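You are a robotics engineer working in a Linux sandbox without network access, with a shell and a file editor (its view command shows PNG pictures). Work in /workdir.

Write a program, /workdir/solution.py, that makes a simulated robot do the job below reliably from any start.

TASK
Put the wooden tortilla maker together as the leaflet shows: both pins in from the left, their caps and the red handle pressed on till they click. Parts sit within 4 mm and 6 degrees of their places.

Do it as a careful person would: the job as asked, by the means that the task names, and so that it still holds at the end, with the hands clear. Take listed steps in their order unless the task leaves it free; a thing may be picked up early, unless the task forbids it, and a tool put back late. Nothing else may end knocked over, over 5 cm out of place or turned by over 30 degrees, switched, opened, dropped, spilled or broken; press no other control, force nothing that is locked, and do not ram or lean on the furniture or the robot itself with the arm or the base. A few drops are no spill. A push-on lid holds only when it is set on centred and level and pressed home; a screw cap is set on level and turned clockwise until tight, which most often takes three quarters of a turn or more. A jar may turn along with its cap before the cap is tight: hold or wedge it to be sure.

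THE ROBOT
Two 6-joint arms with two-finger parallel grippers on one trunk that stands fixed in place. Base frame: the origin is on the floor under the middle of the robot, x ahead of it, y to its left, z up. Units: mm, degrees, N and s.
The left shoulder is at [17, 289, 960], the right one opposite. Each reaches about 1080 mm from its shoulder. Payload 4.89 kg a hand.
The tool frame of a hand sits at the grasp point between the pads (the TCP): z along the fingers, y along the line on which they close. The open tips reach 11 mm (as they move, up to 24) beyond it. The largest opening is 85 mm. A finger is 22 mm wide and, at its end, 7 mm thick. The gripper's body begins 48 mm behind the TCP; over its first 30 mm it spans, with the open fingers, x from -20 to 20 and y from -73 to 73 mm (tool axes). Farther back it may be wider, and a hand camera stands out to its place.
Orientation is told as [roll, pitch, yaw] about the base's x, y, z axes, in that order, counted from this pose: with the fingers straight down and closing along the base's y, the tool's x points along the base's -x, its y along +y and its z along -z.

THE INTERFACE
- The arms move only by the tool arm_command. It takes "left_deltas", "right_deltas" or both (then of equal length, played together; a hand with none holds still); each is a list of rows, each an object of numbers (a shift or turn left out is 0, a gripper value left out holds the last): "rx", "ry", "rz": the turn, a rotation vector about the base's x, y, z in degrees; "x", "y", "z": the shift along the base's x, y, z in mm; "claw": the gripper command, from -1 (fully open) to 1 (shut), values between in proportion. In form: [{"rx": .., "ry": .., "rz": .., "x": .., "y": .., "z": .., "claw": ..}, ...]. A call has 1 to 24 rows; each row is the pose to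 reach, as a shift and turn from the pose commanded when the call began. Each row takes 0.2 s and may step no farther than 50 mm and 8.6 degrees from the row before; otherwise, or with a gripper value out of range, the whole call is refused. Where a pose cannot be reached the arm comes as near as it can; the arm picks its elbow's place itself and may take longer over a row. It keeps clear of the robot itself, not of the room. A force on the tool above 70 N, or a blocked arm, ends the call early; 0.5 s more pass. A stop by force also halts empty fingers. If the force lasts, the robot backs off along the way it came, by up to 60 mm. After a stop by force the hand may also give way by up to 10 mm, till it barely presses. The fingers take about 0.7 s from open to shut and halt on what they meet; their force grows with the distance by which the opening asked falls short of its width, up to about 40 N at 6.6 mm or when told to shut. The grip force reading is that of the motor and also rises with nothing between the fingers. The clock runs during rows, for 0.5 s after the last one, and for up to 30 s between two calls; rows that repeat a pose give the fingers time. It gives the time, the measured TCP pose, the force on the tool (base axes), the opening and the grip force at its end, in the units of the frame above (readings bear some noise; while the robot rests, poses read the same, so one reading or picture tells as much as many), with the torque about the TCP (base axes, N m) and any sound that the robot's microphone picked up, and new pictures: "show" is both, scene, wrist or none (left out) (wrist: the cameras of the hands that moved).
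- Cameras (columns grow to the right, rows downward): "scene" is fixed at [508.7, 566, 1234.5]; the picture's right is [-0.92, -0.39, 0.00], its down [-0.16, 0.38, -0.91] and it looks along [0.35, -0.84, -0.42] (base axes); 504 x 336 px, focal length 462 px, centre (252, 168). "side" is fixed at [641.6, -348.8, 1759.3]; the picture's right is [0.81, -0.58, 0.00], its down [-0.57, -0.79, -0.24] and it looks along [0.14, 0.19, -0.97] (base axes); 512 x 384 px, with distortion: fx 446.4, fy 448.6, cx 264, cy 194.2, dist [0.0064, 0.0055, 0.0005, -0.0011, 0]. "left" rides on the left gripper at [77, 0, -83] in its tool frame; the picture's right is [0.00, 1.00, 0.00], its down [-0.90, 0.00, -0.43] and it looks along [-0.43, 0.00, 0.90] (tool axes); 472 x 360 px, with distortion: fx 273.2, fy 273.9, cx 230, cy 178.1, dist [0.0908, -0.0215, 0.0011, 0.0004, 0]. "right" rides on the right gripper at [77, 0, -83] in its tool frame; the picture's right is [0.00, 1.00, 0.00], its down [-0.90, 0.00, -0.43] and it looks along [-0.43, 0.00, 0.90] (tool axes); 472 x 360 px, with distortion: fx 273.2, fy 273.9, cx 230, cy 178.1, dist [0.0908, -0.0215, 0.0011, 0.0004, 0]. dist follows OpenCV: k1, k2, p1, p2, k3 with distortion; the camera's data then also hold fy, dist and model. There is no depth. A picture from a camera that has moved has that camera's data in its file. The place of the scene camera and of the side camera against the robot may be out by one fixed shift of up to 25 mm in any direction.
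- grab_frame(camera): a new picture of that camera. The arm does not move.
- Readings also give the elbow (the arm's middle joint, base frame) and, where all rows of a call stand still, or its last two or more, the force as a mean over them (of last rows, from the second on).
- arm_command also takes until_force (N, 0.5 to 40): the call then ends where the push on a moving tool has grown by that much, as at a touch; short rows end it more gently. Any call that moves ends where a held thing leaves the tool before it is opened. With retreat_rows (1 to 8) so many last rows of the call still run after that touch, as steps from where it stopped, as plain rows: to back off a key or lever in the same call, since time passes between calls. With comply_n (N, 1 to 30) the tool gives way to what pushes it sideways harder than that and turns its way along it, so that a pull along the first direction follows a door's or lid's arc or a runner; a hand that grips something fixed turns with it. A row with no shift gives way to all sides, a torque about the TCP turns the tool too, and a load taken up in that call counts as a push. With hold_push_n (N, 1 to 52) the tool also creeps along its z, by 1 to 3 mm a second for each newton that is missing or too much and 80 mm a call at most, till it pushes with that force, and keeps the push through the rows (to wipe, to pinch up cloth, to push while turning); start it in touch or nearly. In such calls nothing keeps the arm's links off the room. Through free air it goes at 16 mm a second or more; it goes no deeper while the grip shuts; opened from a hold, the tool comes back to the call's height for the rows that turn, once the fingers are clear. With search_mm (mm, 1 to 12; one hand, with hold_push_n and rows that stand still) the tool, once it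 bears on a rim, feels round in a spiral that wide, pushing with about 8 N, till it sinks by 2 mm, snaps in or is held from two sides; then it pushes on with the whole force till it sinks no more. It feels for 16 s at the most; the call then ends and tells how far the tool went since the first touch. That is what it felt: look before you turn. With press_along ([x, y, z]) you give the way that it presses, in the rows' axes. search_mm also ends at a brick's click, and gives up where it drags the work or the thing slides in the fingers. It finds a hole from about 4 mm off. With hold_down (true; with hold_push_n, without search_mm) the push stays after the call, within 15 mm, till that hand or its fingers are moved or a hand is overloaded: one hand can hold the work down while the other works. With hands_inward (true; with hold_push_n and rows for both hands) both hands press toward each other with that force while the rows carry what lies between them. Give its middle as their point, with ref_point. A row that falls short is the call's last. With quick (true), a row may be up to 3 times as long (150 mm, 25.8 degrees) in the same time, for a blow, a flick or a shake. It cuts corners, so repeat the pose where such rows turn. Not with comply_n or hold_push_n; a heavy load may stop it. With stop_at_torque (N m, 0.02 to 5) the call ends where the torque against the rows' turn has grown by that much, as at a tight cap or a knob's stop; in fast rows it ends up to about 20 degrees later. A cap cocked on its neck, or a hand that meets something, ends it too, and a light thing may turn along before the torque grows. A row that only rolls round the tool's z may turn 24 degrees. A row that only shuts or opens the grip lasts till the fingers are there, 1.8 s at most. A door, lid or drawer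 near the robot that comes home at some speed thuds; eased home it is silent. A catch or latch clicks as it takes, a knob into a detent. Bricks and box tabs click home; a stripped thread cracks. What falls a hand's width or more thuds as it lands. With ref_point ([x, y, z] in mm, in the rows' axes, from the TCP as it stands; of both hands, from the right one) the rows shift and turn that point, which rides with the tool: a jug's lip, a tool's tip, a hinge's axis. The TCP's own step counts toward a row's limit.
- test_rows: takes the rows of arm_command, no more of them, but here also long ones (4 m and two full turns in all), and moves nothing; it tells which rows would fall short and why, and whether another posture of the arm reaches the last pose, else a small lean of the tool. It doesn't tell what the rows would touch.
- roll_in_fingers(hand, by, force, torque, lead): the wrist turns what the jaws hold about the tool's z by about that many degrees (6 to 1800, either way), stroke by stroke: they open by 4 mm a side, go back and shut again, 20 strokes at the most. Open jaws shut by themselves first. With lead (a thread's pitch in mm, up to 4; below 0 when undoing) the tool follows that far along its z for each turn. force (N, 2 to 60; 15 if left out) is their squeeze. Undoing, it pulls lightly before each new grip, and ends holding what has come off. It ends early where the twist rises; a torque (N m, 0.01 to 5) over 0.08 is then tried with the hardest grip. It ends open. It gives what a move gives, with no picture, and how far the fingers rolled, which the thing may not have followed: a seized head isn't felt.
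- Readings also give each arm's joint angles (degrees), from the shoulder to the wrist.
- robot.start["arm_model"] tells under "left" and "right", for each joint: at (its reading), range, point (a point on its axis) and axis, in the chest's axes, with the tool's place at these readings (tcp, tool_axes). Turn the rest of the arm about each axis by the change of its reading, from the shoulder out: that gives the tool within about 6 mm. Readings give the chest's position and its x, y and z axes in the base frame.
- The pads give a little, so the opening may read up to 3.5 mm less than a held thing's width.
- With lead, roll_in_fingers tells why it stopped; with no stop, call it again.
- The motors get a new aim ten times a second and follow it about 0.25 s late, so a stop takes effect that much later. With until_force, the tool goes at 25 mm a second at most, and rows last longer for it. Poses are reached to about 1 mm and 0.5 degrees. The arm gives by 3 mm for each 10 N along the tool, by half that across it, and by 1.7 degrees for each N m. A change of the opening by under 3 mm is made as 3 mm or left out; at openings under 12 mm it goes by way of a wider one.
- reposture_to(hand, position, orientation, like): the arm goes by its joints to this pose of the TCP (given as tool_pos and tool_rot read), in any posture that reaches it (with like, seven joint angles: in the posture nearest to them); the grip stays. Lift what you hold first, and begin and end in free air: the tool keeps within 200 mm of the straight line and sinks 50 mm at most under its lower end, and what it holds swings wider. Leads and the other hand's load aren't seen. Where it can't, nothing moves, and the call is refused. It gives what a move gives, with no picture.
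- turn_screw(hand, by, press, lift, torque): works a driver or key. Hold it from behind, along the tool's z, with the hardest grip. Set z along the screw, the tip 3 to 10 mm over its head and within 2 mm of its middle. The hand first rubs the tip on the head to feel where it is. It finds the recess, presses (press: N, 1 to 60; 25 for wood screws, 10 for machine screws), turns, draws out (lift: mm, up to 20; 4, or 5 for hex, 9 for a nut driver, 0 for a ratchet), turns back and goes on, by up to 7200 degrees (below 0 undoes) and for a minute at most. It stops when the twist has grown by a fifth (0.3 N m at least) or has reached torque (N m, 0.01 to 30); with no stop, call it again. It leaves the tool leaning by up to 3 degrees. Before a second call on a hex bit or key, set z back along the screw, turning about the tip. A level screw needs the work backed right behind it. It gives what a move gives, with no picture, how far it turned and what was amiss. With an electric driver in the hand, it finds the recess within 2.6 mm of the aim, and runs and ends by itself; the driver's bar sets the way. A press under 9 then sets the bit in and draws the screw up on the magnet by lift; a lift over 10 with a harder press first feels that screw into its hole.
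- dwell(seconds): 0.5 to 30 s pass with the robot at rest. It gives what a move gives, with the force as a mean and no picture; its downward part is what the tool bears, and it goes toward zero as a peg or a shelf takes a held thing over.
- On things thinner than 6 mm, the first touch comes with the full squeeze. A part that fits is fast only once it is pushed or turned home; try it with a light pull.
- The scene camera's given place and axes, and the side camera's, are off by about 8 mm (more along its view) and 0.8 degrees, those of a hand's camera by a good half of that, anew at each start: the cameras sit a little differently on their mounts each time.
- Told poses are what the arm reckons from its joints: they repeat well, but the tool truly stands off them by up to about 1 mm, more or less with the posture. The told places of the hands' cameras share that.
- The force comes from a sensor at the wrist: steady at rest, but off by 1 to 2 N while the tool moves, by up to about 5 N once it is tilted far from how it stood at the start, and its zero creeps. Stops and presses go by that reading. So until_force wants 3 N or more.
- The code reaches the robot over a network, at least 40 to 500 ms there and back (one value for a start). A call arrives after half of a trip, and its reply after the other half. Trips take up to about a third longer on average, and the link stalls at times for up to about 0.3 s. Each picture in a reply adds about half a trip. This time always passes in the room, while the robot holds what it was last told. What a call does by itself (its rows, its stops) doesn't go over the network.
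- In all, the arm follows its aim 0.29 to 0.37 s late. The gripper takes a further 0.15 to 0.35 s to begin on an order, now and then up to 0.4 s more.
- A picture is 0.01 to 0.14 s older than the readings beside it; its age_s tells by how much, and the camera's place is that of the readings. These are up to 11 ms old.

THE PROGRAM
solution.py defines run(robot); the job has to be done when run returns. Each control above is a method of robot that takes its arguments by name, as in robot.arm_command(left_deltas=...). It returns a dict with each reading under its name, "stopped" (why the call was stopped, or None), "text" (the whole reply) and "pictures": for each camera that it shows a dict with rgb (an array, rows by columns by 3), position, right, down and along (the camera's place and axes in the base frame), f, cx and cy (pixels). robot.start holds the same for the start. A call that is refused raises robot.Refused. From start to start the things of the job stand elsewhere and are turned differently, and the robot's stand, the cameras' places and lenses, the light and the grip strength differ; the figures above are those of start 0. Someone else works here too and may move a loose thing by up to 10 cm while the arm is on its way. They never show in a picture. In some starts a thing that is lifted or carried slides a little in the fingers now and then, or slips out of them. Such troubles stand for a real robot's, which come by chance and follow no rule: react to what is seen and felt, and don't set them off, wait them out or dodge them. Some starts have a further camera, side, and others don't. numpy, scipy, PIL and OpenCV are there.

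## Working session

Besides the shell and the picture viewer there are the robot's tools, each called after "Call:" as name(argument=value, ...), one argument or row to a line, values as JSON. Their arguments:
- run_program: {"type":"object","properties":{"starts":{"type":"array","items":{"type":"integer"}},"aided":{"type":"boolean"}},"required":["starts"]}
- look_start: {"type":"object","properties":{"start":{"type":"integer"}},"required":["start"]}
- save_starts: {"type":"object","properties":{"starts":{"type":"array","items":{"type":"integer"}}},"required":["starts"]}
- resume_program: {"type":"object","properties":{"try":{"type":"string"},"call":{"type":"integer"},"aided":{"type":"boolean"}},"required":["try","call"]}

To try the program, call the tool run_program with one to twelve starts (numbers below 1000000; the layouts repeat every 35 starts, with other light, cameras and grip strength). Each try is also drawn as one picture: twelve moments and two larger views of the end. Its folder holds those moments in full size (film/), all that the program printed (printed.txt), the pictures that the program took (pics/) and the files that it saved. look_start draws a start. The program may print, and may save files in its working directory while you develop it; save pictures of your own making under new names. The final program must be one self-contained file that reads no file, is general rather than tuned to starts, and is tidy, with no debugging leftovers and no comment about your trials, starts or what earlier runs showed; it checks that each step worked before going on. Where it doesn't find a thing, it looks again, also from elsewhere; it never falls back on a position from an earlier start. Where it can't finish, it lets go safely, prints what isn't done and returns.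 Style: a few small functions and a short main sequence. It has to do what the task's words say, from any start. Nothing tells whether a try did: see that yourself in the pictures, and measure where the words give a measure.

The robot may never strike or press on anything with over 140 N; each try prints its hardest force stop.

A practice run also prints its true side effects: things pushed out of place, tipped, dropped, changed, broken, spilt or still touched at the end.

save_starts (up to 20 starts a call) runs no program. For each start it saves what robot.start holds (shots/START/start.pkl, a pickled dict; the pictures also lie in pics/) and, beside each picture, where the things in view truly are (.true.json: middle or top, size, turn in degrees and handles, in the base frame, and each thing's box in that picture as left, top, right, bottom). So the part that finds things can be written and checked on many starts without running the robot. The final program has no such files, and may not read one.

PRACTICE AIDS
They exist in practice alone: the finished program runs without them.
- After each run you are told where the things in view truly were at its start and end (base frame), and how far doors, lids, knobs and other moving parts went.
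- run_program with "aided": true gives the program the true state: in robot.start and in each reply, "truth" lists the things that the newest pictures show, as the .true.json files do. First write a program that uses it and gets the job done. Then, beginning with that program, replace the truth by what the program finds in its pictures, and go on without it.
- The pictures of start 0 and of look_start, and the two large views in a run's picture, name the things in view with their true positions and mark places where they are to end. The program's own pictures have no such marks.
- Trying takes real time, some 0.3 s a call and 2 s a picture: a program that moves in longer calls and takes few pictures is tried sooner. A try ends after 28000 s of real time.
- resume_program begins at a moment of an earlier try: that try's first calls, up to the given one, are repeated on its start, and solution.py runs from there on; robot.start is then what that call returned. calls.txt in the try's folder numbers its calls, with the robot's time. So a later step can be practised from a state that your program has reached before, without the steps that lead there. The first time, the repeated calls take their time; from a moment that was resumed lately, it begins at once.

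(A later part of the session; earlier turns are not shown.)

```bash
cd /workdir && cat lg.sh; ls runs | tail -15; cut -c1-200 runs/038_start114/log.txt | sed -n 1,200p
```

```text
#!/bin/bash
# lg.sh RUN : digest of logs
cd /workdir
for f in runs/$1_start*/log.txt; do echo "== $(dirname $f)"; grep -E "${2:-TROUBLE|left the tool|out of reach|thud|search|CHECK|press }" $f | cut -c1-${3:-150}; done
037_start91
037_start96
037_start97
038_start107
038_start113
038_start114
038_start115
038_start116
038_start117
038_start118
038_start119
038_start120
038_start121
038_start122
038_start123
[0] CHECKPOINT 0 None
[42] found bottom board 0.6 (array([ 907., -283.]), 0)
[42] found top board 0.54 (array([817., -72.]), 1)
[42] found lever 0.64 (array([1010., -431.]), 2)
[42]   ways lever:0.81/0.74 tipped lever:0.67/0.73
[42] found handle 0.72 (array([ 749., -530.]), -122)
[42] found block 0.84 (array([ 688., -101.]), 104)
[42]   ways block:1.30/0.88 tipped block:0.60/0.42
[42] found cap 0.57 (array([ 684., -334.]), 88)
[42]   ways cap:0.66/0.62 tipped cap:0.38/0.42
[42] found cap 0.56 (array([ 859., -564.]), -107)
[42]   ways cap:0.85/0.61 tipped cap:0.43/0.47
[42] found long pin 0.53 (array([ 766., -242.]), -90)
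[42] found short pin 0.28 (array([772., 231.]), 176)
[42] CHECKPOINT 1 18
[42] plan top board right (80.1 0.0 39.0 | 0.0 -10.0 0.0) 85 [0. 0. 0.] [0. 0. 0.]
[82] hover top board 0.72 (-0.2 0.4 0.0 | 0.0 0.0 -0.1)
[90] gripped 67.9 [-0.24 -0.02  0.38] 33.9 (-0.2 -0.1 0.0 | 0.1 0.1 -0.0)
[94] vantage left -35.0 40 0 90
[101]   base (0.2 0.2 0.0 | 0.0 0.0 0.1) [0.64 0.53]
[101]   locate top board 0.63 (0.3 0.0 -0.4 | -0.2 -0.1 -0.0) 0.55 (0.3 0.0 -0.4 | -0.2 -0.1 -0.0)
[101] aim (0.4 -0.5 39.6 | 0.2 0.0 0.2)
[104] lead (0.6 -0.7 0.1 | 0.2 0.0 0.2) [-0.7  0.1 -3.9] 67.9
[106]   base (0.7 -0.2 0.0 | 0.0 0.0 -0.1) [0.45 0.63]
[106]   locate top board 0.71 (0.1 0.1 0.2 | -0.1 -0.0 0.0) 0.64 (0.1 0.2 0.2 | -0.1 -0.0 0.0)
[106] aim (0.7 -0.5 -0.1 | 0.3 0.0 0.2)
[108] lead (-0.3 0.1 -0.2 | -0.2 0.1 -0.3) [ 0.2  0.5 -4.8] 67.9
[118] lead (1.3 -0.2 0.6 | -0.1 -0.3 0.1) [ 3.   1.  -3.9] 67.9
[124]   base (0.7 -0.0 0.0 | 0.0 0.0 0.0) [0.52 0.58]
[124]   locate top board 0.66 (-0.5 0.1 0.0 | 0.0 0.0 0.2) 0.57 (-0.9 1.1 0.6 | -0.6 0.2 -0.4)
[124] CHECK top board 0.66 (-0.5 0.1 0.0 | 0.0 0.0 0.2)
[124] CHECKPOINT 2 36
[124] plan long pin right (150.0 0.0 21.2 | 0.0 0.0 0.0) 30 [0. 0. 0.] [0. 0. 0.]
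[137] hover long pin 0.8 (0.3 0.8 0.0 | -0.0 0.0 0.1)
[145] gripped 8.1 [-0.35 -0.06  0.25] 35.2 (0.3 -0.0 -0.1 | 0.2 -0.1 0.0)
[153]   ! right ['stopped in row 12 (right hand): UF']
[153] lead (0.4 0.6 2.1 | -0.1 0.1 -0.3) [0.1 0.1 0.5] 8.1
[157] plan long pin left (105.0 0.0 19.5 | 0.0 0.0 0.0) 30 [0. 0. 0.] [21.  0.  0.]
[168] hover long pin 0.65 (-0.8 0.9 -0.0 | 0.0 0.0 -0.2)
[176] gripped 8.1 [ 0.04 -0.87  1.33] 34.4 (-0.1 0.2 -0.1 | 0.2 -0.1 0.1)
[178] vantage right 70.0 40 70 -90
[186]   base (0.7 -1.0 0.0 | 0.0 0.0 -0.0) [0.38 0.72]
[186]   locate long pin 0.47 (0.1 0.0 0.0 | -0.0 0.0 -0.1) 0.53 (4.6 -0.0 -0.7 | -0.1 2.9 -0.1) 0.56 (3.7 0.0 -0.0 | -0.0 1.8 -0.1)
[195]   locate long pin 0.77 (0.2 0.1 0.1 | -0.0 -0.5 0.1) 0.72 (0.4 -0.0 -0.1 | -0.1 -0.7 0.1) 0.75 (-0.5 -0.1 -0.8 | 0.0 -0.7 0.1) 0.75 (-0.6 -0.1 -0.9 | 0.0 -0.6 0.1) 0.74 (-0.9 -0.1 -1.1 | 0.0 -0.
[195] aim (1.7 10.5 37.9 | -0.2 -0.3 -0.1)
[199] lead (0.1 0.1 -0.7 | -0.2 -0.3 -0.1) [ 0.  -0.4  0. ] 8.1
[200]   base (1.0 -3.7 0.0 | 0.0 0.0 -0.1) [0.3  0.72]
[200]   locate long pin 0.57 (-0.4 0.0 0.2 | -0.0 0.4 -0.0) 0.52 (0.1 -0.0 0.2 | 0.1 1.1 -0.0) 0.55 (-0.0 -0.0 0.3 | 0.0 0.9 0.0)
[200] aim (-3.1 -1.1 0.3 | -0.2 0.3 -0.0)
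[202] lead (0.4 -0.4 -0.5 | 0.3 -0.2 0.2) [ 0.  -0.1  0. ] 8.1
[204]   base (-0.0 0.1 0.0 | 0.0 0.0 0.0) [0.31 0.72]
[204]   locate long pin 0.52 (0.0 0.0 -0.0 | -0.0 -0.0 -0.0) -0.08 (1.6 -0.0 -0.5 | -0.1 1.7 0.3) 0.47 (0.2 0.0 -0.2 | -0.0 0.1 -0.0)
[204] aim (0.3 -0.2 -0.3 | 0.3 -0.2 0.2)
[206] lead (0.2 -0.2 -0.0 | 0.2 0.2 0.1) [ 0.3 -0.4  0. ] 8.1
[215]   ! right ['stopped in row 8 (right hand): UF']
[215] touch (1.4 -0.6 -0.1 | -0.1 -0.1 -0.1)
[224] lead (0.1 -0.0 -0.2 | 0.2 0.2 0.1) [-0.1 -0.6  0.3] 8.1
[240]   ! left ['stopped in row 20 (left hand): UF']
[240] out 121.0 [ 0.  -1.5  1. ] [ 0.1 -2.7 -0.1]
[251]   ! left ['stopped in row 22 (left hand): UF']
[251] out 1.0 [ 0.3 -1.4  0.6] [ 1.6 -2.9 -0.5]
[253]   back left (0.1 -1.1 -0.7 | 0.0 -0.6 0.4) [ 0.  -1.1  0.3]
[256]   back right (3.9 -0.5 -0.9 | 0.1 0.6 -0.0) [0.  0.2 0.5]
[258] CHECKPOINT 3 86
[263] vantage right 0.0 20 0 0
[269] vantage right 0.0 20 0 0
[278]   ways cap:0.96/0.65 cap:0.57/0.57 tipped cap:0.45/0.49
[278] plan cap right (-7.7 0.0 18.0 | 0.0 -10.0 0.0) 40 [0. 0. 0.] [0. 0. 0.]
[288] hover cap 0.78 (-1.2 0.3 0.0 | 0.0 0.0 0.3)
[295] gripped 18.0 [ 0.22 -0.35  0.14] 35.1 (-0.5 0.3 -0.1 | 0.1 -0.0 -0.1)
[298] vantage left -35.0 30 35 90
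[308]   base (1.9 -3.9 0.0 | 0.0 0.0 0.7) [0.66 0.63]
[308]   locate cap 0.61 (-0.4 -0.3 0.0 | -0.1 0.4 0.0) 0.56 (-0.4 -0.4 0.0 | -0.0 1.6 -0.1)
[308] aim (5.5 3.0 40.3 | 0.0 0.3 -0.9)
[311] lead (-0.0 0.1 -0.0 | 0.0 -0.0 -0.0) [ 0.3 -0.4  0.1] 18.0
[312]   base (-0.2 0.7 0.0 | 0.0 0.0 -0.0) [0.59 0.63]
[312]   locate cap 0.59 (-0.4 -0.1 0.1 | 0.0 0.2 -0.0) 0.52 (-0.4 -0.1 0.1 | 0.0 0.8 -0.2)
[312] aim (-0.4 -0.3 0.0 | -0.0 0.1 0.0)
[314] lead (-0.4 -0.3 0.0 | -0.0 0.1 0.0) [ 0.4 -0.1  0.3] 18.0
[325]   ! left ['stopped in row 7 (left hand): UF']
[325] touch (0.3 0.4 -0.4 | 0.3 -0.4 -0.1)
[328] lead (-0.5 -0.3 -0.3 | -0.0 0.2 0.0) [-0.3 -2.8 -0.5] 18.0
[341]   ! right ['stopped in row 8 (right hand): UF']
[341] touch (0.4 0.1 -0.0 | -0.2 0.1 0.1)
[348]   ! right ['heard: snap']
[348]   press 10.0 [ -0.37 -20.29   0.19] [-6.53 23.17  2.65] True
[352]   back left (0.3 -0.1 -0.3 | 0.0 0.0 0.0) [-0.1 -1.5  0.9]
[356]   back right (0.3 -1.0 -0.1 | 0.0 -0.1 0.1) [0.6 0.  0.5]
[358] CHECKPOINT 4 127
[358] plan block right (0.0 0.0 27.5 | -0.0 -0.0 -90.0) 50 [0. 0. 0.] [0. 0. 0.]
[370] hover block 0.8 (0.2 -0.0 0.0 | 0.0 0.0 0.1)
[378] gripped 27.9 [ 0.36  0.04 -0.03] 34.1 (-1.1 -0.5 0.4 | 0.0 0.0 -0.1)
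[383] vantage left -52.5 40 120 50
[392]   base (0.8 0.7 0.0 | 0.0 0.0 0.1) [0.64 0.65]
[392]   locate top board 0.71 (0.7 -0.3 0.0 | 0.0 0.0 0.1) 0.64 (0.8 -0.4 0.0 | 0.0 0.0 0.1)
[392]   locate block 0.72 (0.4 0.5 -0.2 | 0.3 0.0 0.4) 0.66 (0.5 0.6 -0.3 | 0.4 0.1 0.4)
[392] aim (-0.2 -0.5 40.0 | 0.2 0.3 -0.5)
[396] lead (0.4 -0.1 0.2 | 0.3 -0.2 -0.0) [ 0.2 -0.7 -0.4] 27.9
[397]   base (-0.1 -0.1 0.0 | 0.0 0.0 -0.0) [0.67 0.7 ]
[397]   locate top board 0.74 (0.1 0.3 0.0 | 0.0 0.0 -0.2) 0.66 (0.1 0.3 0.0 | 0.0 0.0 -0.2)
[397]   locate block 0.71 (-0.4 0.2 0.1 | 0.1 -0.0 -0.1) 0.64 (-0.4 0.2 0.1 | 0.0 -0.0 -0.1)
[397] aim (0.5 -0.5 0.2 | 0.2 -0.2 0.1)
[399] lead (0.6 0.2 -0.1 | -0.2 -0.2 -0.2) [ 0.4  0.  -0.8] 27.9
[402]   ! right ['stopped in row 8 (right hand): UF']
[402] lead (0.6 0.4 14.5 | -0.1 -0.2 -0.2) [-0.6 -0.5  0.8] 27.9
[403] search 1 (0.6 0.2 14.4 | 0.0 -0.3 -0.1) [-2.42 -1.15  8.71]
[407]   ! right ['the right tool went since the first touch: [-0.2, -1.1, -14.0]', 'stopped in row 4 (right hand): it sank and bears again, or is held from two sides; the commanded pose is now the mea
[407] search 0 (0.5 -1.4 0.4 | -0.6 -1.0 -0.3) [-1.39 -0.24  5.97]
[412]   base (0.1 0.1 0.0 | 0.0 0.0 -0.1) [0.66 0.69]
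[412]   locate block 0.76 (-0.1 -1.0 0.0 | 0.0 0.0 -0.0) 0.68 (-0.2 -0.9 0.2 | 0.2 0.2 -0.0)
[412] CHECK block 0.76 (-0.1 -1.0 0.0 | 0.0 0.0 -0.0)
[412] CHECKPOINT 5 148
[412] drag (777.0 -240.0 740.0 | 0.0 0.0 0.0) bottom board
[412] plan bottom board right (92.3 0.0 72.6 | 0.0 -20.0 0.0) 85 [0. 0. 0.] [0. 0. 0.]
[426] hover bottom board 0.71 (-0.8 -0.8 0.0 | 0.0 0.0 -0.0)
[434] gripped 63.9 [-0.15 -0.2   0.1 ] 34.8 (-0.1 0.1 0.8 | 0.1 0.1 -0.0)
[442] dragged (2.2 -2.7 -0.7 | -0.3 -0.3 0.7) [ 5.5 -4.2 -0.3] 63.9
[447] slid 0.62 (-0.9 0.5 0.7 | 0.3 0.3 0.2)
[447] CHECKPOINT 6 160
[447] plan lever right (-75.0 0.0 15.7 | 0.0 0.0 0.0) 46 [0. 0. 0.] [0. 0. 0.]
[452] hover lever 0.71 (0.5 0.0 0.0 | 0.0 0.0 0.1)
[461] gripped 23.9 [ 0.18 -0.08 -0.08] 34.6 (-0.4 -0.6 -0.4 | 0.0 0.0 0.1)
[465] vantage left -52.5 40 70 90
[471]   base (0.4 -0.0 0.0 | 0.0 0.0 0.1) [0.7  0.58]
[471]   locate lever 0.59 (-0.5 0.1 -0.2 | 0.2 -0.2 0.4) 0.56 (-0.7 -0.2 -2.2 | 0.0 1.4 0.3)
[471] aim (0.3 -0.3 39.8 | 0.1 0.1 -0.4)
[475] lead (-0.3 0.3 -0.2 | 0.1 0.1 0.1) [ 0.1  0.  -1.1] 23.9
[476]   base (-0.1 0.3 0.0 | 0.0 0.0 -0.0) [0.65 0.55]
[476]   locate lever 0.58 (0.1 0.2 -0.0 | 0.2 -0.0 0.0) 0.57 (0.2 0.5 -0.0 | 0.7 -0.2 -0.3)
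[476] aim (-0.3 0.1 -0.1 | -0.1 0.1 0.1)
[478] lead (-0.3 0.1 -0.1 | -0.1 0.1 0.1) [ 0.3 -0.5 -1.4] 23.9
[492] lead (-0.4 -0.4 0.8 | -0.2 -0.2 -0.2) [-2.7 -0.4 -0.2] 23.9
[498]   base (0.0 -0.2 0.0 | 0.0 0.0 0.1) [0.69 0.57]
[498]   locate lever 0.70 (0.7 0.2 0.0 | 0.0 0.0 0.1) 0.71 (0.8 -0.5 0.0 | -4.3 -0.1 0.1)
[498] CHECK lever 0.71 (0.8 -0.5 0.0 | -4.3 -0.1 0.1)
[498] CHECKPOINT 7 178
[498] plan short pin left (11.6 0.0 19.5 | -15.7 -0.0 179.3) 30 [0. 0. 0.] [28.  0.  0.]
[507] hover short pin 0.14 (-0.6 0.0 -0.0 | -0.1 0.0 1.6)
[507] TROUBLE the short pin is no longer where it was 181
[507] CHECKPOINT t181 181
[554] found bottom board 0.53 (array([ 779., -242.]), 1)
[554] found handle 0.74 (array([ 749., -530.]), 58)
[554] found cap 0.51 (array([ 860., -564.]), 69)
[554]   ways cap:0.87/0.59 tipped cap:0.53/0.57
[554] found short pin 0.36 (array([772., 231.]), 176)
[554] plan short pin left (11.6 0.0 19.5 | -15.7 -0.0 179.3) 30 [0. 0. 0.] [28.  0.  0.]
[572] hover short pin 0.2 (-13.5 0.7 -0.9 | -0.0 -0.0 0.1)
[572] TROUBLE the short pin is no longer where it was 203
[572] CHECKPOINT t203 203
[617] found bottom board 0.44 (array([ 779., -242.]), 1)
[617] found handle 0.72 (array([ 749., -530.]), 59)
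[617] found cap 0.59 (array([ 859., -563.]), 70)
[617]   ways cap:0.98/0.70 tipped cap:0.40/0.44
[617] found short pin 0.43 (array([ 905., -497.]), -94)
[617] plan short pin right (15.0 0.0 18.0 | 0.0 0.0 0.0) 30 [0. 0. 0.] [0. 0. 0.]
[635] hover short pin 0.58 (-1.1 0.7 -0.1 | -0.0 0.0 0.2)
[642] gripped 8.1 [ 0.5  -0.18  0.18] 34.9 (-0.2 0.0 -0.3 | 0.1 0.3 0.1)
[654]   ! right ['stopped in row 12 (right hand): UF']
[654] lead (-0.4 0.7 1.7 | 0.2 0.1 -0.3) [ 0.5 -0.3  0.8] 8.1
[658] plan short pin left (11.6 0.0 19.5 | 0.0 -10.0 0.0) 30 [0. 0. 0.] [28.  0.  0.]
[668] hover short pin 0.44 (-27.5 -1.0 -1.8 | -0.2 -0.0 2.4)
[668] TROUBLE the short pin is no longer where it was 237
[668] CHECKPOINT t237 237
[716] found bottom board 0.58 (array([ 778., -242.]), 1)
[716] found handle 0.72 (array([ 749., -530.]), 58)
[716] found cap 0.57 (array([ 859., -563.]), 72)
[716]   ways cap:0.72/0.61 tipped cap:0.45/0.49
[716] found short pin 0.6 (array([736.,  31.]), -89)
[716] plan short pin left (16.6 0.0 19.5 | 0.0 -10.0 0.0) 30 [0. 0. 0.] [35.  0.  0.]
[734] hover short pin 0.28 (0.6 0.1 0.0 | 0.1 0.0 -0.9)
[742] gripped 8.1 [ 0.2  -1.1   1.38] 35.0 (-0.3 0.5 0.3 | 0.2 -0.1 -0.0)
[746] vantage right 17.5 40 35 -90
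[751]   base (0.5 -0.3 0.0 | 0.0 0.0 -0.2) [0.43 0.73]
[751]   locate short pin 0.53 (-0.1 0.3 -0.1 | -0.0 -0.4 0.3) 0.61 (-0.9 0.6 1.3 | -0.1 -0.9 0.2) 0.61 (-0.8 0.5 1.1 | -0.1 -1.0 0.3)
[751] aim (0.8 18.3 34.3 | 0.1 -1.1 -0.4)
[754] lead (0.5 0.1 -0.3 | 0.0 -0.2 0.1) [ 0.7 -1.2  0.8] 8.1
[756]   base (-0.9 -0.2 0.0 | 0.0 0.0 0.0) [0.38 0.74]
[756]   locate short pin 0.72 (-0.2 0.0 0.2 | 0.0 0.2 -0.0) 0.63 (-0.3 0.1 0.5 | 0.1 0.3 -0.2) 0.68 (-0.2 0.1 0.2 | -0.0 0.4 -0.1)
[756] aim (0.7 0.7 -0.6 | 0.0 -0.0 0.0)
[758] lead (-0.1 0.2 0.4 | 0.0 -0.0 0.0) [ 0.3 -1.3  1.3] 8.1
[770]   ! right ['stopped in row 8 (right hand): UF']
[770] touch (0.4 -0.4 -0.1 | -0.2 0.3 -0.1)
[779] lead (-0.4 -0.1 -0.2 | 0.0 -0.0 0.0) [ 1.9 -1.7 -0.1] 8.1
[794]   ! left ['stopped in row 20 (left hand): UF']
[794] out 29.4 [ 1.  -1.   1.8] [ 0.2 -1.4 -0.4]
[798]   ! left ['stopped in row 15 (left hand): UF']
[798] out 0.9 [ 2.  -0.5  1.6] [-0.1 -1.5  0.6]
[800]   back left (-1.0 -2.2 -0.4 | 0.4 -0.6 0.2) [ 0.5 -2.   1.8]
[803]   back right (0.0 0.0 0.0 | 0.0 -0.0 -0.0) [ 0.  -0.3  0.3]
[805] CHECKPOINT 8 286
[810] vantage right 0.0 20 0 0
[817] vantage right 0.0 20 0 0
[827]   ways cap:0.95/0.66 cap:0.59/0.59 tipped cap:0.41/0.45
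[827] plan cap right (-7.7 0.0 18.0 | 0.0 -10.0 0.0) 40 [0. 0. 0.] [0. 0. 0.]
[836] hover cap 0.83 (-0.8 -0.0 0.0 | 0.0 0.0 0.8)
[844] gripped 18.0 [ 0.25 -0.58  0.31] 35.1 (0.1 -0.1 0.4 | -0.1 0.2 -0.0)
[848] vantage left -17.5 40 0 90
[856]   base (2.0 -4.1 0.0 | 0.0 0.0 -1.7) [0.63 0.55]
[856]   locate cap 0.62 (0.6 -0.2 -0.6 | -0.1 0.1 0.0) 0.56 (0.7 -0.2 -0.7 | -0.1 0.8 -0.0)
[856] aim (5.9 0.1 40.2 | 0.2 -0.1 1.6)
```

```bash
cd /workdir && cat src/10_geom.py src/20_parts.py src/30_arm.py
```

```text
import collections
import functools
import itertools

import cv2
import numpy as np
from scipy import ndimage
from scipy.spatial.transform import Rotation


# ---------------------------------------------------------------- poses

def pose(x=0.0, y=0.0, z=0.0, roll=0.0, pitch=0.0, yaw=0.0):
    T = np.eye(4)
    T[:3, 3] = x, y, z
    if roll or pitch or yaw:
        T[:3, :3] = Rotation.from_euler("xyz", [roll, pitch, yaw], degrees=True).as_matrix()
    return T


def twist(v):
    """The pose of a shift (mm) and a rotation vector (degrees)."""
    T = pose(*v[:3])
    T[:3, :3] = cv2.Rodrigues(np.radians(np.asarray(v[3:], float)))[0]
    return T


def inverse(T):
    I = np.eye(4)
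    I[:3, :3] = T[:3, :3].T
    I[:3, 3] = -T[:3, 3] @ T[:3, :3]
    return I


def apply(T, points):
    return np.asarray(points, float) @ T[:3, :3].T + T[:3, 3]


def turn_between(A, B):
    return Rotation.from_matrix(B[:3, :3] @ A[:3, :3].T).as_rotvec(degrees=True)


def heading(T):
    return float(np.degrees(np.arctan2(T[1, 0], T[0, 0])))


def norm(v):
    return np.linalg.norm(v, axis=-1)


def unit(v):
    return v / np.maximum(norm(v), 1e-9)[..., None]


def wrap(angle):
    return (angle + 180) % 360 - 180


# ---------------------------------------------------------------- shapes

FAR = 22.0


class Prism:
    """A convex outline drawn out along one axis."""

    def __init__(self, axis, low, high, outline):
        n = len(outline)
        a, b = (np.insert(np.array(outline, float), axis, end, axis=1) for end in sorted((low, high)))
        along = np.tile(np.eye(3)[axis], (n, 1))
        side = unit(np.cross(np.roll(a, -1, 0) - a, along))
        side *= np.sign(side[0] @ (a[0] - a.mean(0)))
        self.corners = np.r_[a, b]
        self.normals = np.r_[side, -along[:1], along[:1]]
        self.offsets = (self.corners @ self.normals.T).max(0)
        self.edges = np.r_[np.stack([a, np.roll(a, -1, 0), side, -along], 1),
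                           np.stack([b, np.roll(b, -1, 0), side, along], 1),
                           np.stack([a, b, side, np.roll(side, 1, 0)], 1)]

    def clearance(self, points):
        return (self.normals @ points.T - self.offsets[:, None]).max(0)

    def lies_beside(self, points):
        return ((points @ self.normals.T).min(0) - self.offsets).max() > FAR

    def hides(self, points, eye):
        gap = points @ self.normals.T - self.offsets + 0.15
        rate = (eye - points) @ self.normals.T
        t = -gap / np.where(abs(rate) < 1e-9, 1e-9, rate)
        return np.where(rate <= -1e-9, t, 0).max(1) < np.where(rate > -1e-9, t, 1).min(1)


def box(x0, x1, y0, y1, z0, z1):
    return Prism(2, z0, z1, [(x0, y0), (x1, y0), (x1, y1), (x0, y1)])


def ring(u, v, radius, sides=24, start=0.0):
    angles = np.radians(start + np.arange(sides) * 360 / sides)
    return np.c_[u + radius * np.cos(angles), v + radius * np.sin(angles)]


def arch(y0, y1, x, z, radius, foot):
    return Prism(1, y0, y1, [(x + radius, foot), *ring(x, z, radius)[:13], (x - radius, foot)])


def rim(axis, at, facing, u, v, radius):
    """The edges of a hole's mouth."""
    a = np.insert(ring(u, v, radius * 1.035, 12), axis, at, axis=1)
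    normal = np.tile(np.eye(3)[axis] * facing, (12, 1))
    return np.stack([a, np.roll(a, -1, 0), normal, normal], 1)


class Shape:
    """A part as a union of prisms, with sample points on the edges that a camera can see."""

    def __init__(self, prisms, rims=(), spacing=4.0, outline_only=False):
        self.prisms = prisms
        self.corners = np.concatenate([p.corners for p in prisms])
        self.bounds = box(*np.c_[self.corners.min(0), self.corners.max(0)].ravel())
        self.middle = np.r_[self.bounds.corners.mean(0)[:2], prisms[0].corners[:, 2].mean()]
        self.radius = norm(self.corners - self.middle).max()
        self.edges = np.concatenate([p.edges for p in prisms] + list(rims))
        counts = np.maximum(1, np.round(norm(self.edges[:, 1] - self.edges[:, 0]) / spacing)).astype(int)
        index = np.repeat(np.arange(len(counts)), counts)
        share = np.concatenate([(np.arange(n) + 0.5) / n for n in counts])[:, None]
        a, b, n1, n2 = self.edges[index].transpose(1, 0, 2)
        points = a + (b - a) * share
        bend = (n1 * n2).sum(1)
        is_rim = bend > 0.9999
        keep = is_rim | (self.clearance(points + 0.2 * (n1 + n2)) > 0)
        for u, v in ((n1, n2), (n2, n1)):
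            keep &= (bend > 0.8) | (self.clearance(points + 0.4 * u - 0.1 * v) > 0)
        self.index, self.share = index[keep], share[keep]
        self.points, self.tangents, self.n1, self.n2 = points[keep], unit(b - a)[keep], n1[keep], n2[keep]
        self.sharp, self.is_rim = (is_rim | (bend < 0.8))[keep] & (not outline_only), is_rim[keep]

    def clearance(self, points):
        return np.min([p.clearance(points) for p in self.prisms], axis=0)

    def nearest(self, points):
        near = points[self.bounds.clearance(points) < FAR]
        return self.clearance(near).min(initial=FAR) if len(near) else FAR

    def hides(self, points, eye, skip_last=False):
        hidden = self.bounds.hides(points, eye)
        if hidden.any():
            hidden[hidden] = np.any([p.hides(points[hidden], eye) for p in self.prisms[:len(self.prisms) - skip_last]], axis=0)
        return hidden

    def seen_from(self, eye):
        sight = eye - self.points
        front1, front2 = (sight * self.n1).sum(1) > 0, (sight * self.n2).sum(1) > 0
        index = np.flatnonzero((front1 != front2) | (self.sharp & front1))
        return index[~self.hides(self.points[index], eye)]


def gap_between(a, A, b, B):
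    """About how far two shapes are apart, up to FAR; negative where they overlap."""
    M = inverse(B) @ A
    corners = apply(M, a.corners)
    if b.bounds.lies_beside(corners) or all(prism.lies_beside(corners) for prism in b.prisms):
        return FAR
    return min(b.nearest(np.r_[corners, apply(M, a.points)]), a.nearest(apply(inverse(M), b.points)))


# ---------------------------------------------------------------- the kit
# Boards, block and lever: x runs from the hinge to the fork, y to the left, z up.
# Pins, caps and handle: x is the way in which they are pushed on.

TABLE = 740.0
HINGE_X, HINGE_Z, BOARD_Y = -100.0, 37.0, 80.0
FORK_X, FORK_Z, FORK_Y = 94.0, 79.2, 32.0
PIN_LENGTH = {"long pin": 172.0, "short pin": 76.0}
HEAD = 14.0

# Where the parts belong: the block on the top board, the handle on the lever, the others on the bottom board.
SEATS = {
    "top board": pose(HINGE_X, 0, 25), "block": pose(80, 0, 19), "lever": pose(FORK_X, 0, FORK_Z), "handle": pose(-217),
    "long pin": pose(HINGE_X, BOARD_Y, HINGE_Z, yaw=-90), "short pin": pose(FORK_X, FORK_Y, FORK_Z, yaw=-90),
}
HANDLE_END = SEATS["handle"] @ pose(-34)
BEHIND_BAR = SEATS["top board"] @ pose(133, 0, 28, yaw=180)


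def far_side_of(seat):
    """Where a pin comes out, facing back along it."""
    return seat @ pose(2 * seat[1, 3], yaw=180)


def bottom_board():
    prisms = [box(-112.3, 112.3, -79.2, 79.2, 4, 25), box(78, 110, -12.8, 12.8, 25, 67.2), box(107, 110, -12.8, 12.8, 67.2, 76.5)]
    rims = []
    for s in (1, -1):
        for x, z, radius, inner, outer in ((HINGE_X, HINGE_Z, 13, 31.3, 79.8), (FORK_X, FORK_Z, 16, 12.8, 31.8)):
            prisms.append(arch(s * inner, s * outer, x, z, radius, 25))
            rims += [rim(1, s * outer, s, x, z, 4.4), rim(1, s * inner, -s, x, z, 4.4)]
    return Shape(prisms, rims)


def top_board():
    prisms = [box(14.5, 176, -79, 79, 0, 19), Prism(1, -30, 30, ring(0, 12, 11.9)), box(6, 14.5, -30, 30, 0, 19), box(117, 133, -60, 60, 19, 34.5)]
    prisms += [Prism(2, 19, 33.7, ring(80, y, 4.1, 12)) for y in (30, -30)]
    return Shape(prisms, [rim(1, s * 30, s, 0, 12, 4.4) for s in (1, -1)])


def lever(eye_axis):
    prisms = [box(-185.3, -7.4, -11.3, 11.3, -11.6, 11.6), Prism(eye_axis, -11.6, 11.6, ring(0, 0, 11.6)), Prism(0, -211, -185.3, ring(0, 0, 6.9))]
    return Shape(prisms, [rim(eye_axis, s * 11.6, s, 0, 0, 4.3) for s in (1, -1)])


def octagon(radius):
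    return ring(0, 0, radius / np.cos(np.pi / 8), 8, 22.5)


def pin(length):
    prisms = [Prism(0, 0, length - 2, ring(0, 0, 4, 16)), Prism(0, 1.5 - HEAD, 0, octagon(9)), Prism(0, -HEAD, 1.5 - HEAD, octagon(7.5))]
    return Shape(prisms, spacing=2.5, outline_only=True)


def socket(half_length, radius, bore):
    return Shape([Prism(0, -half_length, half_length, octagon(radius))], [rim(0, half_length + 1, 1, 0, 0, bore)], spacing=radius / 5)


SHAPES = {
    "bottom board": bottom_board(), "top board": top_board(), "lever": lever(1),
    "block": Shape([box(-13.8, 13.8, -45.9, 45.9, 0, 23)], [rim(2, 23, 1, 0, y, 4.6) for y in (30, -30)], spacing=3),
    "long pin": pin(PIN_LENGTH["long pin"]), "short pin": pin(PIN_LENGTH["short pin"]),
    "cap": socket(7.4, 9, 4.1), "handle": socket(29.9, 14, 7),
    "tipped lever": lever(2), "tipped cap": Shape([Prism(2, -7.4, 7.4, octagon(9))], spacing=1.8),
    "tipped block": Shape([box(-11.5, 11.5, -45.9, 45.9, 0, 27.6)], [rim(0, s * 11.5, s, y, 13.8, 4.6) for y in (30, -30) for s in (1, -1)], spacing=3),
}

# A part that has fallen may lie a quarter turn off. These are the poses that the upright part then has in the tipped one.
UPRIGHT = {
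    "lever": [pose(roll=turn) for turn in (90, -90)], "cap": [pose(pitch=turn) for turn in (90, -90)],
    "block": [pose(z=13.8, pitch=turn) @ pose(z=-11.5) for turn in (90, -90)],
}


# ---------------------------------------------------------------- the arms

DOWN = np.diag([-1.0, 1.0, -1.0, 1.0])
UP = np.array([0.0, 0.0, 1.0])
CAMERA = (77.0, 0.0, -83.0)


def fingertip(width):
    """How far the fingers reach beyond the TCP at an opening."""
    return np.sqrt(57 ** 2 - (width / 2 - 6.3) ** 2) - 33


def leaning(T):
    """Splits a tool pose's turn into its lean from straight down (a rotation vector) and its yaw."""
    z = T[:3, 2]
    lean = unit(np.cross(-UP, z)) * np.degrees(np.arccos(np.clip(-z[2], -1, 1)))
    return lean, heading(twist(np.r_[0, 0, 0, -lean]) @ T @ DOWN)


def shifted(T, by):
    return pose(*by) @ T


class Arm:
    """Kinematics and commands of one arm."""

    def __init__(self, robot, side, readings, sounds):
        self.robot, self.side, self.readings, self.sounds = robot, side, readings, sounds
        model = robot.start["arm_model"][side]
        points, axes = np.array(model["point"]), np.array(model["axis"])
        self.base = points[0] + robot.start["chest position"]
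        self.offset = (points[6] - points[0]) @ axes[1]
        self.links = norm(np.cross(points[3] - points[1], axes[1])), norm(np.cross(points[4] - points[3], axes[1]))
        self.wrist = norm(np.cross(points[6] - points[5], axes[6]))
        self.tool = norm(np.cross(model["tcp"] - points[5], axes[5]))
        self.aimed, self.wall = self.T, -np.inf

    @property
    def T(self):
        return pose(*self.readings[self.side + "_tool_pos"], *self.readings[self.side + "_tool_rot"]) @ DOWN

    @property
    def width(self):
        return self.readings[self.side + "_gripper_width"]

    @property
    def force(self):
        return np.array(self.readings.get(self.side + "_mean force", self.readings[self.side + "_force"]))

    def bearing(self, T):
        """The direction in which the arm's plane points, in radians."""
        d = T[:3, 3] - self.tool * T[:3, 2] - self.base
        return np.arctan2(d[1], d[0]) - np.arcsin(np.clip(self.offset / np.hypot(d[0], d[1]), -1, 1))

    def wrist_points(self, T):
        bearing = self.bearing(T)
        across = np.array([-np.sin(bearing), np.cos(bearing), 0])
        last = T[:3, 3] - self.tool * T[:3, 2]
        middle = last - self.wrist * unit(np.cross(T[:3, 2], across))
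        return last, middle, middle - self.offset * across

    def wall_gap(self, T):
        return min(point[1] for point in self.wrist_points(T)) - self.wall - 60

    def slack(self, T):
        """How many mm the arm has to spare at this pose, in its reach and to the wall; negative where it cannot take the pose."""
        last, middle, first = self.wrist_points(T)
        forward = unit(last - middle)
        if forward @ T[:3, 0] > np.cos(np.radians(12)) or abs(unit(middle - first) @ T[:3, 2]) > 0.92 or forward[2] > 0.95:
            return -1.0
        return min(sum(self.links) - 12 - norm(first - self.base), self.wall_gap(T))

    def within_reach(self, T):
        T = shifted(T, (0, -1.5 * min(self.wall_gap(T) - 1, 0), 0))
        return shifted(T, 1.2 * min(self.slack(T) - 1, 0) * unit((T[:3, 3] - self.base) * [1, 1, 0]))

    def bones(self, T):
        """Points along the arm's middle line, from the shoulder to the gripper's body."""
        last, middle, first = self.wrist_points(T)
        span = first - self.base
        rise = np.sqrt(max(np.mean(self.links) ** 2 - span @ span / 4, 0))
        elbow = self.base + span / 2 + rise * unit(np.cross(span, np.cross(UP, span)))
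        joints = [elbow, (elbow + first) / 2, first, middle, last, last + 120 * T[:3, 2]]
        return np.concatenate([np.linspace(a, b, 5) for a, b in zip(joints, joints[1:])])

    def line(self, A, B, step, turn):
        """Poses from A to B on which the last joint does not pass its end."""
        ends = []
        for T in (A, B):
            lean, yaw = leaning(T)
            bearing = np.degrees(self.bearing(T))
            ends.append(np.r_[T[:3, 3], lean, bearing + wrap(yaw - bearing)])
        change = ends[1] - ends[0]
        count = int(max(norm(change[:3]) / step, (norm(change[3:6]) + abs(change[6])) / turn)) + 1
        stops = ends[0] + np.outer(np.arange(1, count + 1) / count, change)
        return [twist(v[:6]) @ pose(yaw=v[6]) @ DOWN for v in stops]

    def command(self, rows, **options):
        reply = self.robot.arm_command(**{self.side + "_deltas": rows}, **options)
        self.readings.clear()
        self.readings.update(reply)
        self.sounds.add(str(reply.get("heard")))
        note(self, rows, options, reply)  #DBG
        return reply

    def trim(self, share):
        """Draws the reckoning of the commanded pose toward the measured one; all the way if a stop has put it far off."""
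        by = np.r_[self.T[:3, 3] - self.aimed[:3, 3], turn_between(self.aimed, self.T)]
        by *= share if norm(by) < 2.5 else 1
        self.aimed = pose(*self.aimed[:3, 3]) @ twist(by) @ shifted(self.aimed, -self.aimed[:3, 3])

    def follow(self, poses, **options):
        """Runs through the poses; tells whether it got to the last one."""
        keys = "x", "y", "z", "rx", "ry", "rz"
        for batch in (poses[i:i + 24] for i in range(0, len(poses), 24)):
            rows = [dict(zip(keys, map(float, np.r_[T[:3, 3] - self.aimed[:3, 3], turn_between(self.aimed, T)]))) for T in batch]
            if self.command(rows, **options)["stopped"] or norm(self.T[:3, 3] - batch[-1][:3, 3]) > 5 + 0.35 * norm(self.force):
                self.trim(1)
                return False
            self.aimed = batch[-1]
        return True

    def move(self, T, step=40, turn=8, **options):
        return self.follow(self.line(self.aimed, T, step, turn), **options)

    def open_to(self, width):
        self.command([{"claw": float(np.clip(1 - width / 42.5, -1, 1))}])
```

```bash
cd /workdir && cat src/40_vision.py src/45_fit.py
```

```text
# ---------------------------------------------------------------- seeing

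class Body:
    """A thing with a shape and a pose: in the base frame, or in that of the hand or the body that carries it."""

    def __init__(self, kind, T, hand=None, shape=None):
        self.name, self.kind, self.T, self.hand, self.on = kind, kind, T, hand, None
        self.shape = shape or SHAPES[kind]
        self.came_from, self.last_grip, self.shunned, self.home = None, None, None, False

    def becomes(self, kind, T):
        self.kind, self.shape, self.T = kind, SHAPES[kind], T

    def world(self, tools=None):
        return tools[self.hand] @ self.T if self.hand else self.on.T @ self.T if self.on else self.T


@functools.lru_cache(None)
def pads(width):
    tip, half = fingertip(width), width / 2
    outline = [(-11, tip - 37), (11, tip - 37), *ring(6.5, tip - 4.5, 4.5, 16)[:5], *ring(-6.5, tip - 4.5, 4.5, 16)[4:9]]
    return Shape([Prism(1, s * half, s * (half + 6.6), outline) for s in (1, -1)], spacing=2, outline_only=True)


@functools.lru_cache(None)
def gripper(width):
    """The hand without its pads; the camera's housing is the last prism."""
    tip, half = fingertip(width), width / 2
    prisms = [box(-20, 20, -30, 30, -78, -48), Prism(2, -290, -78, ring(0, 0, 43, 8, 22.5)), box(-62, -38, -22, 22, -122, -74)]
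    for s in (1, -1):
        links = [(half, tip - 36), (half + 26, tip - 32), (half + 33, tip - 45), (half / 3 + 61, -65), (half / 3 + 61, -88), (0, -88), (0, -55)]
        links = cv2.convexHull(np.float32(links))[:, 0] * (s, 1)
        prisms += [box(-10, 10, s * (half + 6.5), s * (half + 16), tip - 38, tip - 2), Prism(0, -20, 20, links)]
    return Shape(prisms + [box(38, 112, -19, 19, -128, -76)], spacing=12)


class View:
    """A picture of a hand's camera, with the poses and openings of both hands."""

    def __init__(self, picture, side, mount, tools, widths):
        self.picture, self.side, self.mount, self.tools = picture, side, mount, tools
        self.rgb = cv2.GaussianBlur(picture["rgb"].astype(np.float32), (0, 0), 0.6)
        self.told = pose(*picture["position"])
        self.told[:3, :3] = Rotation.from_matrix(np.c_[picture["right"], picture["down"], picture["along"]]).as_matrix()
        self.error = np.zeros(6)
        self.pads = {s: Body("pads", np.eye(4), s, pads(round(w, 1))) for s, w in widths.items()}
        self.hands = [Body("gripper", np.eye(4), s, gripper(round(w))) for s, w in widths.items()] + list(self.pads.values())

    @property
    def camera(self):
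        return self.told @ twist(self.mount + self.error)

    def shine(self):
        """High on narrow things that are brighter than their surroundings and rich in fine lines."""
        grey = np.log(self.rgb.mean(2) + 10)
        fine = cv2.GaussianBlur(abs(grey - cv2.GaussianBlur(grey, (0, 0), 1.5)), (0, 0), 1)
        bright = cv2.morphologyEx(grey, cv2.MORPH_TOPHAT, np.ones((31, 31), np.uint8))
        return np.sqrt(fine / (fine + 0.025) * (bright + 0.04) / (bright + 0.18))

    def project(self, points):
        c = self.picture
        local = apply(inverse(self.camera), points)
        x, y = np.moveaxis(local[..., :2] / np.maximum(local[..., 2:], 1), -1, 0)
        k1, k2, p1, p2, k3 = c.get("dist", np.zeros(5))
        r = np.minimum(x * x + y * y, 2)
        radial = 1 + r * (k1 + r * (k2 + r * k3))
        u = x * radial + 2 * p1 * x * y + p2 * (r + 2 * x * x)
        v = y * radial + 2 * p2 * x * y + p1 * (r + 2 * y * y)
        return np.where(r[..., None] < 2, np.stack([c["f"] * u + c["cx"], c.get("fy", c["f"]) * v + c["cy"]], -1), -99)

    def place_of(self, body):
        """Where a body is; what the camera's own hand holds shares the error of this view."""
        T = body.world(self.tools)
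        return self.camera @ inverse(self.told @ twist(self.mount)) @ T if body.hand == self.side else T

    def shows(self, points, bodies=(), but=None):
        """Which points lie in the picture and are hidden neither by the bodies nor by a hand."""
        uv, eye = self.project(points), self.camera[:3, 3]
        shown = ((uv > 4) & (uv < np.array(self.rgb.shape[1::-1]) - 5)).all(1)
        for body in [*bodies, *self.hands]:
            if body is not but and shown.any():
                to_body = inverse(self.place_of(body))
                own = body.kind == "gripper" and body.hand == self.side
                shown[shown] = ~body.shape.hides(apply(to_body, points[shown]), apply(to_body, eye), skip_last=own)
        return shown

    def shows_well(self, points, bodies):
        """The same without the points that the blur of a hand's outline reaches."""
        shown, camera = self.shows(points, bodies), self.camera
        blur = 6 / self.picture["f"] * norm(points - camera[:3, 3])[:, None]
        for way in (camera[:3, 0], -camera[:3, 0], camera[:3, 1]):
            shown[shown] = self.shows((points + blur * way)[shown])
        return shown

    def sample(self, uv, image=None):
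        uv = np.float32(uv)
        return cv2.remap(self.rgb if image is None else image, uv[..., 0], uv[..., 1], cv2.INTER_LINEAR, borderMode=cv2.BORDER_REPLICATE)


class Edges:
    """The edge points of a body that a view shows, and the picture's contrast across each of them."""

    def __init__(self, view, body, others):
        self.view, self.body = view, body
        T = view.place_of(body)
        index = body.shape.seen_from(apply(inverse(T), view.camera[:3, 3]))
        if body.kind in PIN_LENGTH:
            index = index[(body.shape.points[index, 0] < 0) | (abs(body.shape.tangents[index, 0]) < 0.9)]
        self.index = index[view.shows(apply(T, body.shape.points[index]), others, but=body)]

    def measure(self, reach):
        view, shape, index = self.view, self.body.shape, self.index
        T, camera = view.place_of(self.body), view.camera
        self.points = apply(T, shape.points[index])
        self.uv = view.project(self.points)
        along = unit(view.project(self.points + 0.1 * shape.tangents[index] @ T[:3, :3].T) - self.uv)
        across = np.c_[-along[:, 1], along[:, 0]]
        local = apply(inverse(camera), self.points)
        self.rate = np.c_[across, -(across * local[:, :2]).sum(1) / local[:, 2]] * (view.picture["f"] / local[:, 2:]) @ camera[:3, :3].T
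        outward = np.where((self.rate @ T[:3, :3] * (shape.n1 + shape.n2)[index]).sum(1) < 0, -1, 1)[:, None]
        across, self.rate = across * outward, self.rate * outward
        steps = np.arange(-reach - 1.25, reach + 1.3, 0.5)
        grid = self.uv[:, None] + across[:, None] * steps[:, None]
        profile = np.mean([view.sample(grid + k * along[:, None]) for k in (-2.2, -0.7, 0.7, 2.2)], axis=0)
        level = profile.mean((1, 2), keepdims=True) + 8
        light = (profile / level) ** 2.2 * np.sqrt(level * 100) / 2.2
        self.contrast = norm(light[:, 3:] - light[:, :-3])
        self.trust = np.where(self.points[:, 2] < TABLE + (4.5 if self.body.kind == "bottom board" else 1.5), 0.15, 1.0)
        self.offsets = steps[:-3] + 0.75

    def peaks(self):
        """For each point: how many pixels off the nearest clear edge lies, and how clear it is."""
        c, offsets = self.contrast, self.offsets
        merit = (c[:, 1:-1] >= c[:, 2:]) * (c[:, 1:-1] > c[:, :-2]) * np.sqrt(c[:, 1:-1]) * np.exp(-(offsets[1:-1] / offsets[-1]) ** 2)
        i, j = np.arange(len(c)), merit.argmax(1) + 1
        before, peak, after = c[i, j - 1], c[i, j], c[i, j + 1]
        found = merit.max(1) > 0
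        return found * (offsets[j] + 0.25 * (before - after) / np.minimum(before - 2 * peak + after, -1e-6)), found * np.clip((peak - 3) / 9, 0, 1)

    def slopes(self, frame):
        """Pixels across the edges for each mm and degree of a twist about a frame."""
        return np.c_[self.rate @ frame[:3, :3], np.radians(np.cross(self.points - frame[:3, 3], self.rate)) @ frame[:3, :3]]


class Shaft(Edges):
    """The middle line of a lying pin, in mm. Bright steel shows streaks all along it: its outline is where they end."""

    ACROSS = np.arange(-14, 14.1, 0.25)
    LEEWAY = 1.8

    def __init__(self, view, body, others):
        self.view, self.body = view, body
        x = np.arange(5, PIN_LENGTH[body.kind])
        shown = view.shows(apply(view.place_of(body), np.outer(x, [1, 0, 0])), others, but=body)
        self.index = x[ndimage.binary_erosion(shown, iterations=3) & (shown.sum() > 25)]
        self.trust = np.full(len(self.index), 0.4 if body.hand else 0.25)

    def sections(self, slope, length):
        """The mean brightness across pieces of about this length."""
        grid = self.points[:, None] + (self.ACROSS + slope * self.along[:, None])[..., None] * self.rate[0]
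        strip = np.log(self.view.sample(self.view.project(grid)) + 30)
        return np.array([piece.mean(0) for piece in np.array_split(strip, 1 + len(strip) // length)])

    def sharpness(self, slope):
        return (np.gradient(self.sections(slope, 200), axis=1) ** 2).sum()

    def scores(self, slope):
        contrast = norm(np.gradient(self.sections(slope, 40), axis=1)).mean(0)
        beyond = abs(np.arange(-8, 8.1, 0.25)) - 4
        bands = [abs(beyond) < 0.3, beyond < 0, (beyond > self.blur) & (beyond < self.blur + 2)]
        return np.correlate(contrast / (contrast + 0.02), sum(w * band / band.sum() for w, band in zip((0.6, 0.4, -1), bands)), "valid")

    def measure(self, reach):
        T = self.view.place_of(self.body)
        self.points, self.along = apply(T, np.outer(self.index, [1, 0, 0])), self.index - self.index.mean()
        sight = self.view.camera[:3, 3] - self.points.mean(0)
        across = unit(np.cross(T[:3, 0], sight))
        self.rate = np.tile(across * np.copysign(1, across[2]), (len(self.index), 1))
        self.blur = 0.3 + 1.3 * norm(sight) / self.view.picture["f"]
        slope = 0.0
        for step in (0.008 + 0.003 * reach, 0.003):
            slope = max(slope + step * np.arange(-6, 7), key=self.sharpness)
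        score = self.scores(slope)
        offsets = (np.arange(len(score)) - len(score) // 2) / 4
        best = np.argmax(score * np.exp(-(offsets / (self.LEEWAY * reach)) ** 2))
        self.miss, self.clarity = offsets[best] + slope * self.along, np.clip(score[best] / 0.25, 0, 1)

    def peaks(self):
        return self.miss, np.full(len(self.miss), self.clarity)


class HeldShaft(Shaft):
    """The same for a pin in the air that is seen from the side: its underside shows as a dark line."""

    LEEWAY = np.inf

    def sharpness(self, slope):
        return self.scores(slope).max()

    def scores(self, slope):
        pieces = self.sections(slope, 8).mean(2)
        far, below, under, dark, top = (np.roll(pieces, -int(4 * at), 1)[:, 28:-28] for at in (-7, -4.75, -3, -2.25, 3))
        fall, unrest = np.maximum(below - under, 0), abs(far - below)
        return (fall / (fall + 0.25) * np.clip((top - dark) / 0.1, 0, 1) - 0.5 * unrest / (unrest + 0.3)).mean(0)


FLAT = np.array([1.0, 1, 0, 0, 0, 1])
MOUNT_SPREAD = np.array([4, 4, 4, 0.4, 0.4, 0.4])
VIEW_SPREAD = np.array([0.3, 0.3, 0.3, 0.03, 0.03, 0.03])


def pivot(body):
    """The frame about which a body is varied: between the pads if it is held, else at its middle."""
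    return pose(z=16) if body.hand else body.T @ pose(*body.shape.middle)


def vary(body, by):
    frame = pivot(body)
    body.T = frame @ twist(by) @ np.linalg.solve(frame, body.T)


def body_slopes(edges, body):
    return edges.slopes(edges.view.place_of(body) @ inverse(body.T) @ pivot(body))


def gather(views, bodies, others):
    """The visible edges of the bodies and of what is mounted on them."""
    bodies = [*bodies, *(b for b in others if b.on in bodies and b not in bodies)]
    found = [Edges(view, body, others) for view in views for body in bodies]
    for view, pin in itertools.product(views, (body for body in bodies if body.kind in PIN_LENGTH)):
        if not pin.hand:
            found.append(Shaft(view, pin, others))
        elif abs(unit(apply(inverse(view.tools[pin.hand]), view.camera[:3, 3]))[1]) > 0.3:
            found.append(HeldShaft(view, pin, others))
    return [e for e in found if len(e.index) > 5]


def align(views, body, span, others=()):
    """Moves a body, within the span, to where most of its edges meet contrast."""
    edges = [e for e in gather(views, [body], others) if not isinstance(e, Shaft)]
    if not edges:
        return
    for e in edges:
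        e.measure(24)
    every = slice(None, None, 1 + sum(len(e.index) for e in edges) // 600)
    slopes = np.float32(np.concatenate([body_slopes(e, body) for e in edges])[every] * span)
    merit = np.concatenate([e.contrast / (e.contrast + 15) * e.trust[:, None] for e in edges])[every]
    best, rng = np.zeros((1, 6)), np.random.default_rng(0)
    for scale, blur in ((1, 2.0), (0.3, 1.0), (0.1, 0.5)):
        tries = np.clip(np.resize(best, (2000, 6)) + rng.uniform(-scale, scale, (2000, 6)), -1, 1)
        columns = np.clip(2 * np.float32(tries) @ slopes.T + merit.shape[1] / 2, 0, merit.shape[1] - 1).astype(np.int32)
        scores = ndimage.gaussian_filter1d(merit, blur)[np.arange(len(merit)), columns].sum(1)
        best = tries[np.argsort(-scores * (1 - 0.02 * ((tries * (span > 0)) ** 2).sum(1)))[:8]]
    vary(body, best[0] * span)


def fit(views, spreads, others=(), reaches=(3, 2, 2), calibrate=False):
    """Least squares on the edges: the bodies' poses, a small error of each view and, if asked, the cameras' mounts.

    The poses come out as the arm of the first view reckons."""
    edges = gather(views, spreads, others)
    unknown = {**spreads, **{view: VIEW_SPREAD * (1 if calibrate else 0.5 if view.side == views[0].side else 2.5) for view in views}}
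    mounts = {view.side: view.mount for view in views if calibrate}
    if calibrate:
        unknown.update({side: MOUNT_SPREAD for side in mounts})
        edges += [Edges(view, view.pads[view.side], others) for view in views]
    slot = {key: slice(6 * i, 6 * i + 6) for i, key in enumerate(unknown)}
    scale = np.concatenate(list(unknown.values()))
    total = np.zeros(len(scale))
    for reach in reaches if edges else ():
        rows, misses, weights = [], [], []
        for e in edges:
            e.measure(reach)
            miss, clarity = e.peaks()
            J = np.zeros((len(miss), len(scale)))
            for body in {e.body, e.body.on} & slot.keys():
                J[:, slot[body]] = body_slopes(e, body)
            if e.body.hand != e.view.side:
                J[:, slot[e.view]] = -e.slopes(e.view.camera)
            if calibrate:
                J[:, slot[e.view.side]] = -e.slopes(e.view.camera)
            rows.append(J * scale)
            misses.append(miss)
            weights.append(clarity * e.trust)
        J, miss, weight, step = np.concatenate(rows), np.concatenate(misses), np.concatenate(weights), np.zeros(len(scale))
        for width in (0.5, 0.3, 0.22, 0.22):
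            weighted = J.T * (0.7 * weight / (1 + ((miss - J @ step) / (width * reach)) ** 2))
            step = np.linalg.solve(weighted @ J + np.eye(len(scale)), weighted @ miss - total)
        total += step
        step *= scale
        for body in spreads:
            vary(body, step[slot[body]])
        for view in views:
            view.error += step[slot[view]]
        for side, mount in mounts.items():
            mount += step[slot[side]]


def match(views, body, others=(), rims_only=False):
    """The share of a body's visible edges that the pictures bear out."""
    hit, total = 0.0, 5.0
    for e in gather(views, [body], others):
        e.measure(2)
        miss, clarity = e.peaks()
        weight = e.trust * (body.shape.is_rim[e.index] if rims_only else 1)
        hit += weight @ (clarity * np.exp(-miss ** 2))
        total += weight.sum()
    return hit / total


def lacks_hole(views, body, others):
    """Whether the pictures show none where a hole of the body should be in plain view."""
    in_view = sum(body.shape.is_rim[e.index].sum() for e in gather(views, [body], others))
    return in_view >= 12 and match(views, body, others, rims_only=True) < 0.38


def find_mount(views):
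    """Finds how a hand's camera sits on its mount, by the finger pads in its pictures."""
    mount, found = views[0].mount, []
    for start in itertools.product((0, -6, 6), (0, -6, 6), (0, -14, 14)):
        mount[:] = *start, 0, 0, 0
        fit(views, {}, reaches=(16, 11, 7, 4, 2), calibrate=True)
        found.append((sum(match([view], view.pads[view.side]) for view in views) - norm(mount[3:]) / 10, tuple(mount)))
        for view in views:
            view.error[:] = 0
    mount[:] = max(found)[1]


def trace_pin(views, body, others, span, turns):
    """Fits a lying pin by its shine against its own shadow; returns the correlation."""
    length, frame = PIN_LENGTH[body.kind] + HEAD, body.T @ pose(-HEAD)
    x, y = np.meshgrid(np.arange(-span - 10, length + span + 11), np.arange(-span - 20, span + 21))
    points = apply(frame, np.stack([x, y, 0 * x], -1))
    total, weights = np.zeros(x.shape), 1e-6
    for view in views:
        weight = view.shows(points.reshape(-1, 3), others, but=body).reshape(x.shape) * (300 / norm(points - view.camera[:3, 3])) ** 4
        total, weights = total + weight * view.sample(view.project(points), view.shine), weights + weight
    best = 0.0, body.T
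    cells = np.stack([x - length / 2, y, 0 * x], -1)[span:-span, span:-span]
    for yaw in np.add.outer(turns, np.linspace(-1200, 1200, 25) / length).ravel():
        u, v, _ = np.moveaxis(apply(pose(length / 2, yaw=-yaw), cells), -1, 0)
        outline = np.clip(np.minimum(np.where(u < HEAD, 8.5, 4.5) - abs(v), length / 2 + 0.5 - abs(u - length / 2)) / 2 + 0.5, 0, 1)
        _, score, _, at = cv2.minMaxLoc(cv2.matchTemplate(np.float32(total / weights), np.float32(outline), cv2.TM_CCOEFF_NORMED))
        if score > best[0]:
            best = score, frame @ pose(length / 2 + at[0] - span, at[1] - span, yaw=yaw) @ pose(HEAD - length / 2)
    body.T = best[1]
    return best[0]
```

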